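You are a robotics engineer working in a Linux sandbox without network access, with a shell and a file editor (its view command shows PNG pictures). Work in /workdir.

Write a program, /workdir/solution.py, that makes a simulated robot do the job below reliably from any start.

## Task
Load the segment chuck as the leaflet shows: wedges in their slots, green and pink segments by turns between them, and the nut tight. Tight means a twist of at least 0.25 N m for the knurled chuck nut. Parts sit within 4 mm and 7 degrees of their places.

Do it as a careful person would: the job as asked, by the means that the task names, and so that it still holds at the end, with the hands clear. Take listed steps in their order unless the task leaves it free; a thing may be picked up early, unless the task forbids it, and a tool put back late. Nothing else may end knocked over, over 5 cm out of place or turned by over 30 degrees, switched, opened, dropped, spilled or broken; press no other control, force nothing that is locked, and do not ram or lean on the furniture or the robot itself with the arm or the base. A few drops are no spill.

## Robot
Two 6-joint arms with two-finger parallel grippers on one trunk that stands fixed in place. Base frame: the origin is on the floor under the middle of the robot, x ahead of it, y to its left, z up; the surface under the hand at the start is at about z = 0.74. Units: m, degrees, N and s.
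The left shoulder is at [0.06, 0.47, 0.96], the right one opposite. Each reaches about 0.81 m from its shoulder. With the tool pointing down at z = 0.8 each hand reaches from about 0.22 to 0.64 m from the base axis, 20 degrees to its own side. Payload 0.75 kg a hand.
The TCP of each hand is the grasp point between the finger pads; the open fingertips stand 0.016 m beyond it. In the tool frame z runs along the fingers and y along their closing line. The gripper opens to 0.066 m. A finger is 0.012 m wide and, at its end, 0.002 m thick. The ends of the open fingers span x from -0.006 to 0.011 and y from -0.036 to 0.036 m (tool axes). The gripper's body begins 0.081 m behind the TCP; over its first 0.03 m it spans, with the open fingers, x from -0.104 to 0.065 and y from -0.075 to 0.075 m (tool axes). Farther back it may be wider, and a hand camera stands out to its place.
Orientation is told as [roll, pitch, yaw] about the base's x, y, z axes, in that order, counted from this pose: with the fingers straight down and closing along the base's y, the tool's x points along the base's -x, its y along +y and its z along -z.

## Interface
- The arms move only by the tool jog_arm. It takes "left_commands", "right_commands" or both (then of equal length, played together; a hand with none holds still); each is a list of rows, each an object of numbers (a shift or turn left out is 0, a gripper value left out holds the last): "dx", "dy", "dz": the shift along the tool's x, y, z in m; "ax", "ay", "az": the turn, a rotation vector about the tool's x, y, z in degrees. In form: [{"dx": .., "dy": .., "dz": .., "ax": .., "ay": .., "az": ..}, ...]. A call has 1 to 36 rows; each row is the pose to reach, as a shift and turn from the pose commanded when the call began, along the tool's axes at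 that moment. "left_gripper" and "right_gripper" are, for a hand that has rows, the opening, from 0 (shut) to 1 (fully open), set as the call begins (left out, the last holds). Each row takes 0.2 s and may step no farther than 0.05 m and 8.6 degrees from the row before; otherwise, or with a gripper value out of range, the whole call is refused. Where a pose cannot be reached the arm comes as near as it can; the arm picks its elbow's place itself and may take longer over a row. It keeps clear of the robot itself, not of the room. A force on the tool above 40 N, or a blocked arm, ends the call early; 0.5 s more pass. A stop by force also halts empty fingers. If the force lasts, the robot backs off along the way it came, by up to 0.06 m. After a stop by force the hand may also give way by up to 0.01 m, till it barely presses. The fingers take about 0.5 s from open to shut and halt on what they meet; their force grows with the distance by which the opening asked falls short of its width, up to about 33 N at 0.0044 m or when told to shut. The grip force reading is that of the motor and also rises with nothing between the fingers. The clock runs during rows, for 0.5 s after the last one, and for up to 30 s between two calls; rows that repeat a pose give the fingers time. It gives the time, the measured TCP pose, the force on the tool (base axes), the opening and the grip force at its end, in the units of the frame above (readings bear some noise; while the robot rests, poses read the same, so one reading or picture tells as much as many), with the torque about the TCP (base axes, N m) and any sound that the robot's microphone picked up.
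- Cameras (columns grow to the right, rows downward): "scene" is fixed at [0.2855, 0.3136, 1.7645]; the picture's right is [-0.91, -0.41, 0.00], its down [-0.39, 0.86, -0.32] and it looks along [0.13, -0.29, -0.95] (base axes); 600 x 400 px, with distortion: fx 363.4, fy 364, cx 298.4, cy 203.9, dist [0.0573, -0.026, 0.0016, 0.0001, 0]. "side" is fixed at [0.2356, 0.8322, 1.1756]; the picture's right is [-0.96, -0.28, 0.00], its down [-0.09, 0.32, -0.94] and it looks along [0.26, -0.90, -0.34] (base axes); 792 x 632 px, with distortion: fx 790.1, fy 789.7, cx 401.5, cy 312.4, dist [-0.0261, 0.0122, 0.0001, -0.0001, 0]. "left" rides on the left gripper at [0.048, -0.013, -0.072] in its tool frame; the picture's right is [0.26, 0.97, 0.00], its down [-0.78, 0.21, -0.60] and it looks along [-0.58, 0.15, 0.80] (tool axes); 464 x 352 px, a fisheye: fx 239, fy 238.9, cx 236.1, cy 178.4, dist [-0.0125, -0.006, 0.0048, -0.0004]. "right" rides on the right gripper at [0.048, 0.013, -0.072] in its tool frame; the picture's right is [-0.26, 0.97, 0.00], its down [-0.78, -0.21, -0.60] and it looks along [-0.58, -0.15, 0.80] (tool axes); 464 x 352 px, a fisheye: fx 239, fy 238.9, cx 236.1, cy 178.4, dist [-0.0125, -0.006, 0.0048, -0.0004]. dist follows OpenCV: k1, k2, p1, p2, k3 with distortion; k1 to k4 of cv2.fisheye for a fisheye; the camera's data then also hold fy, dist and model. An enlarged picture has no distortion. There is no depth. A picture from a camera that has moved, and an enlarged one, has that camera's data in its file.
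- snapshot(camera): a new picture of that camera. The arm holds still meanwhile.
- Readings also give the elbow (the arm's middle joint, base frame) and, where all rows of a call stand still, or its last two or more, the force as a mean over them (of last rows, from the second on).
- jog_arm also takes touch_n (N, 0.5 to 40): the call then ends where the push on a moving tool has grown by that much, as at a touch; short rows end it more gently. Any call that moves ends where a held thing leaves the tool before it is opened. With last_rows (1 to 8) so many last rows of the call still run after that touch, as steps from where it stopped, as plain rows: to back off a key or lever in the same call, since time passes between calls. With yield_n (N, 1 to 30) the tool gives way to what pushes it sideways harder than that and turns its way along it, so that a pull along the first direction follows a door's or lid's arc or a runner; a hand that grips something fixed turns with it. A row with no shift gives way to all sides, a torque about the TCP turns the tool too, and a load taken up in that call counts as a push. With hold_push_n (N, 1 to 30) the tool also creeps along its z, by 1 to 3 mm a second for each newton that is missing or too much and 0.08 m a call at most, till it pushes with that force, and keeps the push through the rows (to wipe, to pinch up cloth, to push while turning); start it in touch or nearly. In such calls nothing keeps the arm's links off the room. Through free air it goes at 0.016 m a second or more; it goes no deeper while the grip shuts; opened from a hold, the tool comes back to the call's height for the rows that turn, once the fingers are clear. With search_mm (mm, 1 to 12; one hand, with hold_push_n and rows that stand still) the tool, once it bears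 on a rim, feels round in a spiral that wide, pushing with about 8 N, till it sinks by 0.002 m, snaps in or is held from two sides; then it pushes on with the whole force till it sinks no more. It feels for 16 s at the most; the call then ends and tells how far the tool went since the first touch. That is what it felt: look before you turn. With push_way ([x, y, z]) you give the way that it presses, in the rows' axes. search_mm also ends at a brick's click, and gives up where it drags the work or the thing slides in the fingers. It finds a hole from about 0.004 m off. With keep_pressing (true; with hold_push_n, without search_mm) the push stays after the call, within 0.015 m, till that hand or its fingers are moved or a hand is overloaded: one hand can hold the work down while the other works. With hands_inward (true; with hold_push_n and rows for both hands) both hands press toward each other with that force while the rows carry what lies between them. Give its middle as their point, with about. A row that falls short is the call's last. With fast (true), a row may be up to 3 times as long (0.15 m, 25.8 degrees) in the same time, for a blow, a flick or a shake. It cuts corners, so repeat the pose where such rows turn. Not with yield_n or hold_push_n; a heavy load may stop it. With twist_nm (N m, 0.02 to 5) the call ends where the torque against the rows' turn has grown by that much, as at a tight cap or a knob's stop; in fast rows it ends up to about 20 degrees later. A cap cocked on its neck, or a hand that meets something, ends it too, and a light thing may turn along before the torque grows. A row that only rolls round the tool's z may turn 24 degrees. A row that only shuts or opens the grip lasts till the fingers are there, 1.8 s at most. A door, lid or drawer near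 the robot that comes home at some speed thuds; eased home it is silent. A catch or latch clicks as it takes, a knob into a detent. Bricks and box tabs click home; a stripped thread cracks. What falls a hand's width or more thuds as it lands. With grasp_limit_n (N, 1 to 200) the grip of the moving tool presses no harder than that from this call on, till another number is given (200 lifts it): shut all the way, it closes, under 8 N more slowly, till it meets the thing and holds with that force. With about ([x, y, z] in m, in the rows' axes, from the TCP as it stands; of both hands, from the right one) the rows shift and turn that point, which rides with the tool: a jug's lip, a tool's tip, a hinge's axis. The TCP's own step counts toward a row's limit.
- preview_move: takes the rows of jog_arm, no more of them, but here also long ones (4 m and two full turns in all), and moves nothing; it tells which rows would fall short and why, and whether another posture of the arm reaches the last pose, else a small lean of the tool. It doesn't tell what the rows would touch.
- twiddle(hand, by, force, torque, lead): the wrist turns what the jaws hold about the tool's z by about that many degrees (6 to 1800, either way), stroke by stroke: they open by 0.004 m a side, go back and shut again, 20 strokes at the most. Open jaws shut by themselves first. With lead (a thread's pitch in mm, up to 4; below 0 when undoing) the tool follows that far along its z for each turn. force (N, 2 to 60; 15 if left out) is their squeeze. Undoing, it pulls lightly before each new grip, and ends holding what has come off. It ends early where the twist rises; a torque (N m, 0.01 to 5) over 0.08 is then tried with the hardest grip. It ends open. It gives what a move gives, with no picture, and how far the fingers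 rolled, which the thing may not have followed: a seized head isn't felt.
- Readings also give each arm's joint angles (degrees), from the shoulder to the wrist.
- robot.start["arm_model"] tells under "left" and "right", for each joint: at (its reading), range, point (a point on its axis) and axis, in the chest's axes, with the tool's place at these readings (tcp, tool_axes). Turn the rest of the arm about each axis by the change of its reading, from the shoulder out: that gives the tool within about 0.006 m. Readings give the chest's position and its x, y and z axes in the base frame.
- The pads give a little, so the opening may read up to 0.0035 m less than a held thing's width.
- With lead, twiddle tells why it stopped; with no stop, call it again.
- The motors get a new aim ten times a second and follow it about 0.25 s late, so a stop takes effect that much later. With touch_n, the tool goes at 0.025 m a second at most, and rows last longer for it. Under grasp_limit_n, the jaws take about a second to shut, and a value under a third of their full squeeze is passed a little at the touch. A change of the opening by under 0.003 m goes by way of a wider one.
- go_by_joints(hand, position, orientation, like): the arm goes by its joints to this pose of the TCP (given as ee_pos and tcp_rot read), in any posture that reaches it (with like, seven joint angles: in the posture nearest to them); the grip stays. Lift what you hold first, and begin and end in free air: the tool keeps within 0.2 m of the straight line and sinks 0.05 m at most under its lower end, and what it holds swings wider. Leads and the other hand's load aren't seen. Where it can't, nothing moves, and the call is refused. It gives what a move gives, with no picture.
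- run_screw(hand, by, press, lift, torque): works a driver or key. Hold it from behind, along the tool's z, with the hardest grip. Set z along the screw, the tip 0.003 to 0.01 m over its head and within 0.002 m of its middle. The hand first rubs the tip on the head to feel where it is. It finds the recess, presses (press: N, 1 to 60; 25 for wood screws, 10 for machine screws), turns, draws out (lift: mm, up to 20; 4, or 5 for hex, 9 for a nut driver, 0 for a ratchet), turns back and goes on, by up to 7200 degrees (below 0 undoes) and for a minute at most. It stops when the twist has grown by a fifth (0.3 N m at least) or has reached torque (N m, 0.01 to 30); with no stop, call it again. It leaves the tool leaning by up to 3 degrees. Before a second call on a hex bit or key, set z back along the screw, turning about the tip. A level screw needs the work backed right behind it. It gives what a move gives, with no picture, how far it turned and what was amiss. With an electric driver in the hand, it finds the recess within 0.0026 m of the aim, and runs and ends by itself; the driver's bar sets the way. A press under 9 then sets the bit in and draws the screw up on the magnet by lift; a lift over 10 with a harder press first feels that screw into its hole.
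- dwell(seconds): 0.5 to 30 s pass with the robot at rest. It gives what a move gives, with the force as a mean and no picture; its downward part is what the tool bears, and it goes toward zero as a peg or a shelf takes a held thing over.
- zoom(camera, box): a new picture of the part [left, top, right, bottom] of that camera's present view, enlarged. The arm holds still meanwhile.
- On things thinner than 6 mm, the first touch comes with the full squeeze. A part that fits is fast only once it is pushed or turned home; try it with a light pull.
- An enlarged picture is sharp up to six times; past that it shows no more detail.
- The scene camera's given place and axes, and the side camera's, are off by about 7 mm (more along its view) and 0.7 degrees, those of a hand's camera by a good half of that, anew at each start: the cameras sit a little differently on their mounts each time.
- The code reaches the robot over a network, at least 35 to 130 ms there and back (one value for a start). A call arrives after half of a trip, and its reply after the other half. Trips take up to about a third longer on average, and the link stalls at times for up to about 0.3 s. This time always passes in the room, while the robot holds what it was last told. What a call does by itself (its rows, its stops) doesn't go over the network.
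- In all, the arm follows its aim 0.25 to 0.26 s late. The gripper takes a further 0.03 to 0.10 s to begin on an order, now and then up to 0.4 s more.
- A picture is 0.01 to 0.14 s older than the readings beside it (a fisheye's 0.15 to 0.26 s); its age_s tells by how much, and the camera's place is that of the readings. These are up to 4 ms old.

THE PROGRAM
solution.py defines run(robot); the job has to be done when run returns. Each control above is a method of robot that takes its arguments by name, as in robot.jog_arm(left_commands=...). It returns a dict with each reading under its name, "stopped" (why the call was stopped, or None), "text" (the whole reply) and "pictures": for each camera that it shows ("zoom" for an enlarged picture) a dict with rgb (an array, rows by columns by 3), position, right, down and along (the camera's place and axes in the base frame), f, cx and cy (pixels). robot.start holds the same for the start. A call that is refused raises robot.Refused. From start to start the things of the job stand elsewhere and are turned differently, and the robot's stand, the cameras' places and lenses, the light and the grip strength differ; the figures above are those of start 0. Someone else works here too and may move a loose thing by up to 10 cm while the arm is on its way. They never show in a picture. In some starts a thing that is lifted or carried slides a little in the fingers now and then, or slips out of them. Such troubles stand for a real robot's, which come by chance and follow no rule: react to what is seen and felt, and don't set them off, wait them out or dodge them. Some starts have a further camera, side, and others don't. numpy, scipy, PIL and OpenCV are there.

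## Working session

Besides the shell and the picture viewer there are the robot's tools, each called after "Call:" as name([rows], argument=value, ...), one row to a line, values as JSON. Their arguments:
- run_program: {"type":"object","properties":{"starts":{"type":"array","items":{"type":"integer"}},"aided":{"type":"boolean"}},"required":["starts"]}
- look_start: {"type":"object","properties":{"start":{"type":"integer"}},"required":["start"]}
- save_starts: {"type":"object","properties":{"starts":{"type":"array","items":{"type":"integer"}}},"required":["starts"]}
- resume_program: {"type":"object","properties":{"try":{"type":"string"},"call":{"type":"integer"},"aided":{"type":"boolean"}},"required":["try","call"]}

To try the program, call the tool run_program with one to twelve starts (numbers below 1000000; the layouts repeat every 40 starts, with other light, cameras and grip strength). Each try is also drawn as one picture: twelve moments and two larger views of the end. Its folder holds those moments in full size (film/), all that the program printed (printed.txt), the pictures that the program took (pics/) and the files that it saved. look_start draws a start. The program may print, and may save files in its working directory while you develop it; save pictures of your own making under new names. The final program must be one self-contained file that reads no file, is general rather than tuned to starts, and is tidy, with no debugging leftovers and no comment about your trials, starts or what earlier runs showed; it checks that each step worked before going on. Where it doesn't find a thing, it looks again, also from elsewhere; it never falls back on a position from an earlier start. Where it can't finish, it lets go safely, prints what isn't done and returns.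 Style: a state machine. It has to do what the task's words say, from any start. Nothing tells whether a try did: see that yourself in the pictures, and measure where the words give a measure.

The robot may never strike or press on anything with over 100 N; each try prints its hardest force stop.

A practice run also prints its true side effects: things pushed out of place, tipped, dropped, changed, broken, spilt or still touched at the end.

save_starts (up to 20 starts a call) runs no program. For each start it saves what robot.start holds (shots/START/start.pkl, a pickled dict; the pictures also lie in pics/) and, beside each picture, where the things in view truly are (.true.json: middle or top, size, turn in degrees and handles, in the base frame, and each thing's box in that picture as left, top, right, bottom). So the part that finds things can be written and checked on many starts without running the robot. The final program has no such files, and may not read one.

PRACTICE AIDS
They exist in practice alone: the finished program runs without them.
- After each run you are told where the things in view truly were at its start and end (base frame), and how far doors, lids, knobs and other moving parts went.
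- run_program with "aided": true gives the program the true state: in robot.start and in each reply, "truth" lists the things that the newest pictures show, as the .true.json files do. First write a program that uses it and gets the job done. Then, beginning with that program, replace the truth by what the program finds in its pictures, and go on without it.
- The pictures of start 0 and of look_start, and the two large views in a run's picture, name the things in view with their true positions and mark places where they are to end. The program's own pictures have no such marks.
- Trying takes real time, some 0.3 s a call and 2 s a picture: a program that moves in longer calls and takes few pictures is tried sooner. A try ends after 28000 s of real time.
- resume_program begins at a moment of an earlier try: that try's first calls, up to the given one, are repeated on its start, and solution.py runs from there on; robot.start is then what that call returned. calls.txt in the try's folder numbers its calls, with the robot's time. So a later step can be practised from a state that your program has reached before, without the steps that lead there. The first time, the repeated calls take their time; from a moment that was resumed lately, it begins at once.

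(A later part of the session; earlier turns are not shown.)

```bash
cd /workdir && wc -l src/* dev/* && cat src/a_geom.py src/b_shapes.py
```

```text
    86 src/a_geom.py
   220 src/b_shapes.py
   210 src/c_view.py
    55 src/d_kin.py
   254 src/e_arm.py
   132 src/f_bench.py
    81 src/g_look.py
   264 src/h_plan.py
   326 src/k_job.py
    28 dev/armdata.py
    41 dev/base0.py
     6 dev/build.py
    15 dev/cams.py
    39 dev/e1.py
    22 dev/e2.py
    35 dev/e3.py
    20 dev/e4.py
    23 dev/e5.py
    49 dev/finger.py
    89 dev/geo.py
   136 dev/hooks.py
    18 dev/joints.py
    17 dev/ld.py
     8 dev/lk.py
    11 dev/mont.py
     3 dev/seg.sh
    26 dev/simplan.py
    15 dev/summ.py
    22 dev/t.py
    21 dev/torq.py
    19 dev/truth_survey.py
    81 dev/v0.py
    48 dev/x_nut.py
    20 dev/x_prev.py
  2440 total
import itertools
from collections import namedtuple
from functools import cached_property, lru_cache

import cv2
import numpy as np
from scipy.optimize import linear_sum_assignment
from scipy.spatial.transform import Rotation

MM = 1e-3
DEG = np.pi / 180
UP = np.array([0.0, 0.0, 1.0])
TABLE_Z = 0.74


# ---------------------------------------------------------------- poses

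def rot(vector):
    return cv2.Rodrigues(np.asarray(vector, float))[0]


def rot_vector(R):
    return Rotation.from_matrix(R).as_rotvec()


def pose(p=(0, 0, 0), R=None):
    T = np.eye(4)
    T[:3, 3] = p
    if R is not None:
        T[:3, :3] = R
    return T


def flat_pose(x, y, yaw=0.0, z=TABLE_Z):
    return pose((x, y, z), rot(UP * yaw))


def inverse(T):
    return np.linalg.inv(T)


def apply(T, points):
    return np.asarray(points) @ T[:3, :3].T + T[:3, 3]


def shifted(T, shift):
    T = T.copy()
    T[..., :3, 3] += shift
    return T


def nudged(T, step):
    """T after a shift and a turn (six numbers) along its own axes."""
    return T @ pose(step[:3], rot(step[3:]))


def difference(A, B):
    """The step along A's axes that leads from A to B."""
    D = inverse(A) @ B
    return np.r_[D[:3, 3], rot_vector(D[:3, :3])]


def blend(A, B, share):
    return nudged(A, difference(A, B) * share)


def yaw_of(T):
    return np.arctan2(T[1, 0], T[0, 0])


def norm(v):
    return np.linalg.norm(v, axis=-1)


def unit(v):
    return v / np.maximum(norm(v), 1e-12)[..., None]


def wrap(angle, period=2 * np.pi):
    return (angle + period / 2) % period - period / 2


def heading(angle):
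    return np.stack([np.cos(angle), np.sin(angle), 0 * angle], -1)


# ---------------------------------------------------------------- shapes

class Shape:
    """A thing's visible edges and the convex solids that it is made of, in its own frame."""

    def __init__(self, spacing):
        self.spacing = spacing
        self.edges = np.zeros((0, 14))   # point, direction, two face normals, chamfer, rounded
        self.cylinders = []              # radius, bottom, top
        self.solids = []                 # face normals, face offsets, corners
        self.basin = None                # inner radius, height of a rim round a hollow

    def add_edge(self, a, b, face_a, face_b, chamfer=0.0, rounded=False):
        count = max(1, round(norm(b - a) / self.spacing))
        points = a + np.outer((np.arange(count) + 0.5) / count, b - a)
        rest = np.r_[unit(b - a), face_a, face_b, chamfer, rounded]
        self.edges = np.r_[self.edges, np.c_[points, np.tile(rest, (count, 1))]]

    def add_circle(self, radius, z, flat, side, chamfer=0.0):
        """flat is +1 for a top edge, 0 for a foot; side is +1 for an outer wall, -1 for a bore."""
        count = max(20, round(2 * np.pi * radius / self.spacing))
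        angles = np.arange(count) * 2 * np.pi / count
        out = heading(angles)
        face = np.tile(UP * flat, (count, 1)) if flat else out * side
        self.edges = np.r_[self.edges, np.c_[out * radius + UP * z, heading(angles + np.pi / 2), face,
                                             out * side, np.full(count, chamfer), np.zeros(count)]]

    def add_solid(self, low, high):
        """The solid between two level polygons that run anticlockwise; gives its side normals."""
        sides = unit(np.cross(np.roll(low, -1, 0) - low, high - low))
        normals = np.r_[sides, [UP, -UP]]
        offsets = np.r_[(sides * low).sum(1), high[0, 2], -low[0, 2]]
        self.solids.append((normals, offsets, np.r_[low, high]))
        return sides

    def add_prism(self, outline, bottom, top, chamfer=0.0, sides=None, floor=False):
        low, high = (np.c_[outline, np.full(len(outline), z)] for z in (bottom, top))
        normals = self.add_solid(low, high)
        for i in range(len(low)) if sides is None else sides:
            j = (i + 1) % len(low)
            self.add_edge(high[i], high[j], UP, normals[i], chamfer)
            self.add_edge(low[i], low[j], normals[i] if floor else -UP, normals[i], 0 if floor else chamfer)
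            if not floor:
                rounded = normals[i - 1] @ normals[i] > 0.9
                self.add_edge(low[i], high[i], normals[i - 1], normals[i], 0 if rounded else chamfer, rounded)

    def add_cylinder(self, radius, bottom, top, chamfer, solid=True):
        self.add_circle(radius, top, 1, 1, chamfer)
        self.add_circle(radius, bottom, 0, 1)
        self.cylinders.append((radius, bottom, top - chamfer))
        if solid:
            ring = heading(np.arange(20) * np.pi / 10) * radius
            self.add_solid(ring + UP * bottom, ring + UP * top)

    @cached_property
    def corners(self):
        ring = heading(np.arange(36) * 10 * DEG) * CHUCK_RADIUS
        rim = [ring, ring + UP * RIM_TOP] if self.basin else []
        return np.concatenate([solid[2] for solid in self.solids] + rim)

    @cached_property
    def middle(self):
        return (self.corners.min(0) + self.corners.max(0)) / 2

    @cached_property
    def radius(self):
        return norm(self.corners - self.middle).max()

    def facing_edges(self, eye):
        """Points, directions and, on the outline, outward normals of the edges that face the eye."""
        E = self.edges
        points, along, a, b, chamfer = E[:, :3], E[:, 3:6], E[:, 6:9], E[:, 9:12], E[:, 12:13]
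        sight = unit(eye - points)
        sees_a, sees_b = (a * sight).sum(1) > 0, (b * sight).sum(1) > 0
        outline = sees_a ^ sees_b
        keep = np.where(E[:, 13] > 0, outline, sees_a | sees_b)
        out = unit(np.cross(along, sight))
        out *= np.sign((out * (a + b)).sum(1))[:, None]
        share = np.where(outline, (out * (a - b)).sum(1) > 0, 0.5)[:, None]
        points = points - chamfer * (share * b + (1 - share) * a)
        found = [np.c_[points, along, out * (outline | ((a * b).sum(1) > 0.999))[:, None]][keep]]
        for radius, bottom, top in self.cylinders:
            if norm(eye[:2]) > radius:
                for sign in (-1, 1):
                    side = heading(np.arctan2(eye[1], eye[0]) + sign * np.arccos(radius / norm(eye[:2])))
                    zs = np.arange(bottom + self.spacing / 2, top, self.spacing)
                    found.append(np.c_[side * radius + np.outer(zs, UP), np.tile(np.r_[UP, side], (len(zs), 1))])
        found = np.concatenate(found)
        return found[:, :3], found[:, 3:6], found[:, 6:]

    def hides(self, points, eye, margin):
        """Which points the shape, grown by the margin, hides from the eye."""
        sight = unit(eye - points)
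        reach = norm(eye - points)
        start = points + sight * 1.5 * MM
        hidden = np.zeros(len(points), bool)
        for normals, offsets, _ in self.solids:
            slope = sight @ normals.T
            t = (offsets + margin - start @ normals.T) / np.where(abs(slope) < 1e-9, 1e-9, slope)
            hidden |= np.where(slope < 0, t, 0).max(1) < np.minimum(np.where(slope >= 0, t, 9).min(1), reach)
        if self.basin:
            inner, top = self.basin
            rise = np.maximum(sight[:, 2], 1e-6)
            at_top = norm((start + sight * ((top - start[:, 2]) / rise)[:, None])[:, :2])
            inside = norm(points[:, :2]) < inner + MM
            beyond = norm(points[:, :2]) > CHUCK_RADIUS + MM
            hidden |= (points[:, 2] < top - 3 * MM) & np.where(inside, at_top > inner + MM,
                                                               beyond & (at_top < CHUCK_RADIUS))
        return hidden

    def distance(self, points):
        """A lower bound of each point's distance from the shape; below zero inside it."""
        gaps = [(points @ normals.T - offsets).max(1) for normals, offsets, _ in self.solids]
        if self.basin:
            inner, top = self.basin
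            radius = norm(points[:, :2])
            gaps.append(np.max([inner - radius, radius - CHUCK_RADIUS, points[:, 2] - top], 0))
            gaps.append(np.maximum(radius - CHUCK_RADIUS, points[:, 2] - FLOOR))
        return np.min(gaps, 0)


FINGERTIP = 0.016
CHUCK_RADIUS = 0.100
FLOOR, STAR_TOP, RIM_TOP, STUD_TOP = 0.0163, 0.0283, 0.038, 0.094
HEIGHT = {"chuck": STUD_TOP, "wedge": 0.030, "green": 0.085, "pink": 0.085,
          "plate": 0.026, "collar": 0.009, "nut": 0.019}


def chuck_shape():
    shape = Shape(3.5 * MM)
    shape.add_cylinder(CHUCK_RADIUS, MM, RIM_TOP, 2 * MM, solid=False)
    shape.add_circle(0.092, RIM_TOP, 1, -1, 1.6 * MM)
    shape.add_circle(0.092, FLOOR, 0, -1)
    shape.basin = (0.092, RIM_TOP)
    hub = []
    for k in range(6):
        this, following = (rot(UP * n * np.pi / 3)[:2, :2] for n in (k, k + 1))
        land = [this @ (0.0377, 0.0077), this @ (0.0668, 0.0115),
                following @ (0.0668, -0.0115), following @ (0.0377, -0.0077)]
        shape.add_prism(land, FLOOR, STAR_TOP, sides=range(3), floor=True)
        hub += [this @ (0.0377, -0.0077), land[0]]
    shape.add_prism(hub, FLOOR, STAR_TOP, sides=range(0, 12, 2), floor=True)
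    shape.add_cylinder(0.0059, STAR_TOP, STUD_TOP, MM)
    return shape


def wedge_shape():
    shape = Shape(2.5 * MM)
    shape.add_prism([(-0.0255, -0.0065), (0.0255, -0.0133), (0.0255, 0.0133), (-0.0255, 0.0065)],
                    0, HEIGHT["wedge"], 0.4 * MM)
    return shape


def segment_shape():
    shape = Shape(3 * MM)
    angles = np.linspace(-1, 1, 9) * np.arcsin(0.032 / 0.088)
    arc = heading(angles)[:, :2] * 0.088 + (0.0131 - 0.088, 0)
    shape.add_prism([(-0.0131, -0.0237), *arc, (-0.0131, 0.0237)], 0, HEIGHT["green"], 0.5 * MM)
    return shape


def ring_shape(steps, bore, spacing):
    shape = Shape(spacing)
    for radius, bottom, top in steps:
        shape.add_cylinder(radius, bottom, top, 0.8 * MM)
    shape.add_circle(bore, steps[-1][2], 1, -1, 0.8 * MM)
    return shape


def finger_outline(side, rise):
    """A finger's section so far behind its tip; side is the sign of its y, and y = 0 is the pad."""
    near, far = 0.0079 + 0.211 * rise, -0.0022 - 0.33 * rise
    low, high = sorted((side * (0.0003 + 0.09 * rise), side * (0.0019 + 0.407 * rise)))
    return np.array([(x, y, FINGERTIP - rise) for x, y in ((far, low), (near, low), (near, high), (far, high))])


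def finger_shape(side):
    shape = Shape(1.5 * MM)
    tip, middle = finger_outline(side, 0.0), finger_outline(side, 0.04)
    normals = shape.add_solid(finger_outline(side, 0.055), tip)
    for i in range(4):
        shape.add_edge(tip[i], tip[(i + 1) % 4], UP, normals[i], rounded=True)
        shape.add_edge(tip[i], middle[i], normals[i - 1], normals[i], rounded=True)
    root = finger_outline(side, 0.06) + np.outer((-1, 1, 1, -1), (0.007, 0, 0)) + UP * 0.014
    shape.add_solid(root - UP * 0.05, root)
    return shape


SHAPES = {
    "chuck": chuck_shape(), "wedge": wedge_shape(), "green": segment_shape(), "pink": segment_shape(),
    "plate": ring_shape([(0.056, 0.0004, 0.008), (0.019, 0.008, 0.026)], 0.0063, 3 * MM),
    "collar": ring_shape([(0.015, 0.0004, 0.009)], 0.0064, 1.5 * MM),
    "nut": ring_shape([(0.0212, 0.006, 0.019)], 0.0061, 2 * MM),
}
FINGERS = {side: finger_shape(side) for side in (-1, 1)}


class Body:
    """A shape at a pose."""

    def __init__(self, kind, T, shape=None):
        self.kind = kind
        self.T = T
        self.shape = shape or SHAPES[kind]

    @property
    def middle(self):
        return apply(self.T, self.shape.middle)

    def at(self, T):
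        return Body(self.kind, T, self.shape)

    def distance(self, points):
        return self.shape.distance(apply(inverse(self.T), points))


def finger_bodies(tool, gap):
    return [Body("finger", tool @ pose((0, side * gap / 2, 0)), FINGERS[side]) for side in (-1, 1)]
```

```bash
cd /workdir && cat src/c_view.py src/d_kin.py
```

```text
# ---------------------------------------------------------------- pictures and pose fitting

class View:
    """One picture, its lens, the camera's pose as told, and the bodies that ride with the camera."""

    def __init__(self, picture, riders=()):
        self.riders = list(riders)
        self.rgb = np.ascontiguousarray(picture["rgb"])
        self.focus = np.array([picture["f"], picture.get("fy", picture["f"])])
        self.centre = np.array([picture["cx"], picture["cy"]])
        self.model = picture.get("model")
        self.k = picture.get("dist")
        self.size = np.array(self.rgb.shape[1::-1])
        u, _, vt = np.linalg.svd(np.array([picture["right"], picture["down"], picture["along"]]).T)
        self.told = pose(picture["position"], u @ vt)
        self.tones = cv2.GaussianBlur(np.sqrt(self.rgb.astype(np.float32) + 8), (0, 0), 0.6)

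    def project(self, X):
        k = self.k
        if self.model == "fisheye":
            radius = norm(X[..., :2]) + 1e-12
            angle = np.arctan2(radius, X[..., 2])
            a2 = np.minimum(angle * angle, 2.5)
            x = X[..., :2] * (angle * (1 + a2 * (k[0] + a2 * (k[1] + a2 * (k[2] + a2 * k[3])))) / radius)[..., None]
        else:
            x = X[..., :2] / np.maximum(X[..., 2:], 1e-3)
            if self.model:
                a, b = x[..., 0], x[..., 1]
                r2 = np.minimum(a * a + b * b, 1.5)
                x = x * (1 + r2 * (k[0] + r2 * (k[1] + r2 * k[4])))[..., None] + np.stack(
                    [2 * k[2] * a * b + k[3] * (r2 + 2 * a * a), k[2] * (r2 + 2 * b * b) + 2 * k[3] * a * b], -1)
        return x * self.focus + self.centre

    def rays(self, pixels):
        """Unit directions, in the camera's frame, of what these pixels show."""
        x = (pixels - self.centre) / self.focus
        for _ in range(6):
            if self.model == "fisheye":
                angle = norm(x)[..., None] + 1e-9
                rays = np.concatenate([x * np.sin(angle) / angle, np.cos(angle)], -1)
            else:
                rays = unit(np.concatenate([x, np.ones_like(x[..., :1])], -1))
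            x = x + (pixels - self.project(rays)) / self.focus
        return rays

    def on_plane(self, camera, pixels, z):
        rays = self.rays(pixels) @ camera[:3, :3].T
        return camera[:3, 3] + rays * ((z - camera[2, 3]) / np.minimum(rays[..., 2:], -1e-3))

    def shows(self, pixels, border=3):
        inside = ((pixels > border) & (pixels < self.size - 1 - border)).all(-1)
        if self.model == "fisheye":
            inside &= norm((pixels - self.centre) / self.focus) < 0.98
        return inside

    def edge_candidates(self, pixels, normals, reach):
        """Offsets along each normal, and strengths, of the strongest edges near each pixel."""
        offsets = np.arange(-reach - 1, reach + 1.1, 0.5)
        line = pixels[:, None] + offsets[None, :, None] * normals[:, None]
        aside = (normals[:, ::-1] * (-1, 1))[:, None]
        profile = sum(sample(self.tones, line + aside * n, cv2.INTER_CUBIC) for n in (-1.2, 0, 1.2)) / 3
        slope = norm(profile[:, 2:] - profile[:, :-2])
        before, here, after = slope[:, :-2], slope[:, 1:-1], slope[:, 2:]
        strength = np.where((here > before) & (here >= after), here, 0)
        place = offsets[2:-2] + 0.25 * (before - after) / np.minimum(before - 2 * here + after, -1e-6)
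        best = np.argsort(-strength, 1)[:, :4]
        strength = np.take_along_axis(strength, best, 1)
        return np.where(strength > 0, np.take_along_axis(place, best, 1), 0), strength


def sample(image, pixels, method=cv2.INTER_LINEAR):
    """Values of an image at a grid (rows, columns, 2) of pixels."""
    return cv2.remap(image, pixels.astype(np.float32), None, method, borderMode=cv2.BORDER_REPLICATE)


def unhidden(points, eye, bodies, own=None):
    """Which of these points (base frame) no body hides from the eye."""
    free = np.ones(len(points), bool)
    sight = unit(points - eye)
    for other in bodies:
        test = free & (norm(np.cross(sight, other.middle - eye)) < other.shape.radius + 2 * MM)
        if test.any():
            back = inverse(other.T)
            margin = -0.3 * MM if other is own else 1.2 * MM if other.kind == "finger" else 0.2 * MM
            free[test] = ~other.shape.hides(apply(back, points[test]), apply(back, eye), margin)
    return free


def visible_edges(view, camera, body, bodies):
    points, along, out = body.shape.facing_edges(apply(inverse(body.T), camera[:3, 3]))
    keep = view.shows(view.project(apply(inverse(camera) @ body.T, points)))
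    others = [b for b in bodies if b is not body and not (b.kind == body.kind == "finger")]
    others += [b.at(camera @ b.T) for b in view.riders]
    keep[keep] = unhidden(apply(body.T, points[keep]), camera[:3, 3], [body] + others, body)
    return points[keep], along[keep], out[keep]


def image_normals(view, X, along):
    pixels = view.project(X)
    return pixels, unit(view.project(X + along * 1e-4) - pixels)[:, ::-1] * (1, -1)


Fit = namedtuple("Fit", "camera bodies support counts covariance")
STEP_DOWN = (7, 5, 3.5, 2.5, 2.5)
EDGE_FLOOR, EDGE_FULL = 0.12, 0.8


def fit_edges(view, camera, camera_spread, bodies, spreads, blockers=(), reaches=STEP_DOWN, anchors=None):
    """Moves the camera and the bodies until their edges lie on the picture's.

    A spread is a matrix whose columns are the steps (see nudged) that count as one standard deviation
    from the anchor; the anchors are the camera's pose and the bodies' poses, the given ones by default.
    """
    anchors = anchors or [camera] + [b.T for b in bodies]
    spreads = [camera_spread] + list(spreads)
    poses = [camera] + [b.T for b in bodies]
    ends = np.cumsum([0] + [s.shape[1] for s in spreads])
    blocks = [slice(a, b) for a, b in zip(ends, ends[1:])]
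    x = np.concatenate([np.linalg.pinv(s) @ difference(a, T) for s, a, T in zip(spreads, anchors, poses)])
    for turn, reach in enumerate(reaches):
        placed = [b.at(T) for b, T in zip(bodies, poses[1:])]
        if turn in (0, len(reaches) - 2):
            edges = [visible_edges(view, poses[0], b, placed + list(blockers)) for b in placed]
        matches = {}
        for i, (points, along, _) in enumerate(edges):
            if len(points):
                T = inverse(poses[0]) @ poses[i + 1]
                pixels, normals = image_normals(view, apply(T, points), along @ T[:3, :3].T)
                matches[i] = (points, pixels, normals, *view.edge_candidates(pixels, normals, reach))
        support, counts = np.zeros(len(bodies)), np.zeros(len(bodies))
        for width in np.array([0.5, 0.4, 0.3]) * reach:
            H, g = np.eye(len(x)), -x.copy()
            for i, (points, pixels, normals, offsets, strength) in matches.items():
                T = inverse(poses[0]) @ poses[i + 1]
                X = apply(T, points)
                now = view.project(X)
                slope = np.stack([((view.project(X + e * 1e-5) - now) * normals).sum(1) for e in np.eye(3)], 1) / 1e-5
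                miss = offsets - ((now - pixels) * normals).sum(1)[:, None]
                trust = np.clip((strength - EDGE_FLOOR) / (EDGE_FULL - EDGE_FLOOR), 0, 1)
                trust *= 0.5 + 0.5 * strength / (strength.max(1, keepdims=True) + 1e-9)
                weight = trust * np.exp(-0.5 * (miss / width) ** 2)
                support[i], counts[i] = np.sqrt(weight.max(1)).mean(), len(points)
                weight /= weight.sum(1, keepdims=True) + 0.15
                weight /= 4 * (0.3 + (0.4 * width) ** 2 + (0.2 * MM * norm(slope)[:, None]) ** 2)
                local = slope @ T[:3, :3]
                J = np.zeros((len(points), len(x)))
                J[:, blocks[0]] = -np.c_[slope, np.cross(X, slope)] @ spreads[0]
                J[:, blocks[i + 1]] = np.c_[local, np.cross(points, local)] @ spreads[i + 1]
                H += J.T @ (J * weight.sum(1)[:, None])
                g += J.T @ (weight * miss).sum(1)
            step = np.linalg.solve(H, g)
            x += step
            poses = [nudged(T, s @ step[block]) for T, s, block in zip(poses, spreads, blocks)]
    covariance = camera_spread @ np.linalg.inv(H)[blocks[0], blocks[0]] @ camera_spread.T
    return Fit(poses[0], [b.at(T) for b, T in zip(bodies, poses[1:])], support, counts, covariance)


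def spread(shift, turn, about=(0, 0, 0), axes=np.eye(3)):
    """A spread of so much shift and so much turn (a number or one for each axis) about a point."""
    S = np.kron(np.eye(2), axes) * np.r_[np.broadcast_to(shift, 3), np.broadcast_to(turn, 3)]
    S[:3, 3:] = np.cross(about, S[3:, 3:].T).T
    return S[:, abs(S).sum(0) > 0]


FIXED = np.zeros((6, 0))


def search_shift(view, camera, bodies, blockers, shifts, blur, count=1):
    """The camera's poses, of those shifted by the given steps, at which the most edges agree."""
    points, along = [], []
    for body in bodies:
        p, t, _ = visible_edges(view, camera, body, list(bodies) + list(blockers))
        points.append(apply(inverse(camera) @ body.T, p))
        along.append(t @ (camera[:3, :3].T @ body.T[:3, :3]).T)
    points, along = np.concatenate(points), np.concatenate(along)
    if len(points) < 10:
        return [camera]
    stride = 1 + len(points) // 350
    points, along = points[::stride], along[::stride]
    normals = image_normals(view, points, along)[1]
    gx, gy = (cv2.Sobel(view.tones, -1, *d, scale=1 / 8) for d in ((1, 0), (0, 1)))
    field = np.dstack([(gx * gx - gy * gy).sum(2), (2 * gx * gy).sum(2)])
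    field /= (norm(field) + 0.05)[..., None]
    field = cv2.GaussianBlur(field, (0, 0), blur)
    wanted = np.c_[normals[:, 0] ** 2 - normals[:, 1] ** 2, 2 * normals[:, 0] * normals[:, 1]]
    pixels = view.project(points[None] - (shifts @ camera[:3, :3])[:, None])
    scores = ((sample(field, pixels) * wanted).sum(2) * view.shows(pixels)).sum(1)
    found = []
    for _ in range(count):
        best = shifts[scores.argmax()]
        found.append(shifted(camera, best))
        scores[norm(shifts - best) < 0.3 * norm(shifts).max()] = -np.inf
    return found


def grid(half_widths, steps):
    axes = [np.arange(-round(w / s), round(w / s) + 1) * s
            for w, s in zip(np.broadcast_to(half_widths, 3), np.broadcast_to(steps, 3))]
    return np.array(list(itertools.product(*axes)))


def find_mount(view, mount, gap):
    """The hand camera's true pose in the tool frame, from the outline of the fingers."""
    fingers = finger_bodies(np.eye(4), gap)
    starts = search_shift(view, mount, fingers, [], grid(7 * MM, MM), 1.5, 3)
    fits = [fit_edges(view, start, spread(3 * MM, 0.2 * DEG), fingers, [FIXED] * 2, reaches=(5, 4, 3, 2.5, 2.5),
                      anchors=[mount] + [f.T for f in fingers]) for start in starts]
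    return max(fits, key=lambda fit: fit.support.sum())


# ---------------------------------------------------------------- kinematics

class Chain:
    """An arm's six joints. Angles are in radians, signed so that both arms share one formula."""

    def __init__(self, model, chest):
        self.signs = np.where([1, 0, 0, 1, 0, 1], np.sign(model["axis"][0][2]), 1)
        points = np.array(model["point"]) + chest
        self.shoulder = points[1]
        upper = points[3] - points[1]
        self.upper = norm(upper)
        forward = np.cross(model["axis"][1], UP)
        self.bend = np.arctan2(upper @ forward, upper[2]) - model["at"][1] * DEG
        self.fore = norm(points[5] - points[3])
        self.hand = norm(np.array(model["tcp"]) + chest - points[5])
        self.limits = np.sort(np.delete(model["range"], 2, 0) * self.signs[:, None], 1) * DEG

    def forward(self, q, with_axes=False):
        y = np.array([0.0, 1.0, 0.0])
        base = rot(UP * q[0])
        elbow = self.shoulder + base @ rot(y * (q[1] + self.bend)) @ UP * self.upper
        fore = base @ rot(y * (q[1] + q[2]))
        wrist = elbow + fore[:, 2] * self.fore
        rolled = fore @ rot(UP * q[3])
        R = rolled @ rot(y * q[4]) @ rot(UP * q[5])
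        T = pose(wrist + R[:, 2] * self.hand, R)
        if not with_axes:
            return T
        axes = np.array([UP, base[:, 1], base[:, 1], fore[:, 2], rolled[:, 1], R[:, 2]])
        return T, axes, np.array([self.shoulder, self.shoulder, elbow, wrist, wrist, wrist])

    def jacobian(self, q):
        """The tool's step (see nudged) for each joint's turn."""
        T, axes, points = self.forward(q, True)
        return np.r_[T[:3, :3].T @ np.cross(axes, T[:3, 3] - points).T, T[:3, :3].T @ axes.T]

    def solve(self, T):
        """Joint angles for tool poses (..., 4, 4), elbow up, and the stretch that is left at the elbow (m)."""
        arm = T[..., :3, 3] - self.hand * T[..., :3, 2] - self.shoulder
        q0 = np.arctan2(arm[..., 1], arm[..., 0])
        length = norm(arm)
        slack = self.upper + self.fore - length
        length = np.minimum(length, self.upper + self.fore - 1e-5)
        slope = np.arctan2(norm(arm[..., :2]), arm[..., 2])
        square = self.upper ** 2 - self.fore ** 2
        upper = slope - np.arccos(np.clip((length ** 2 + square) / (2 * length * self.upper), -1, 1))
        fore = slope + np.arccos(np.clip((length ** 2 - square) / (2 * length * self.fore), -1, 1))
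        out = heading(q0)
        c, s = np.cos(fore)[..., None], np.sin(fore)[..., None]
        W = np.stack([c * out - s * UP, heading(q0 + np.pi / 2), s * out + c * UP], -2) @ T[..., :3, :3]
        q = np.stack([q0, upper - self.bend, fore - upper + self.bend, np.arctan2(W[..., 1, 2], W[..., 0, 2]),
                      np.arccos(np.clip(W[..., 2, 2], -1, 1)), np.arctan2(W[..., 2, 1], -W[..., 2, 0])], -1)
        return q, slack
```

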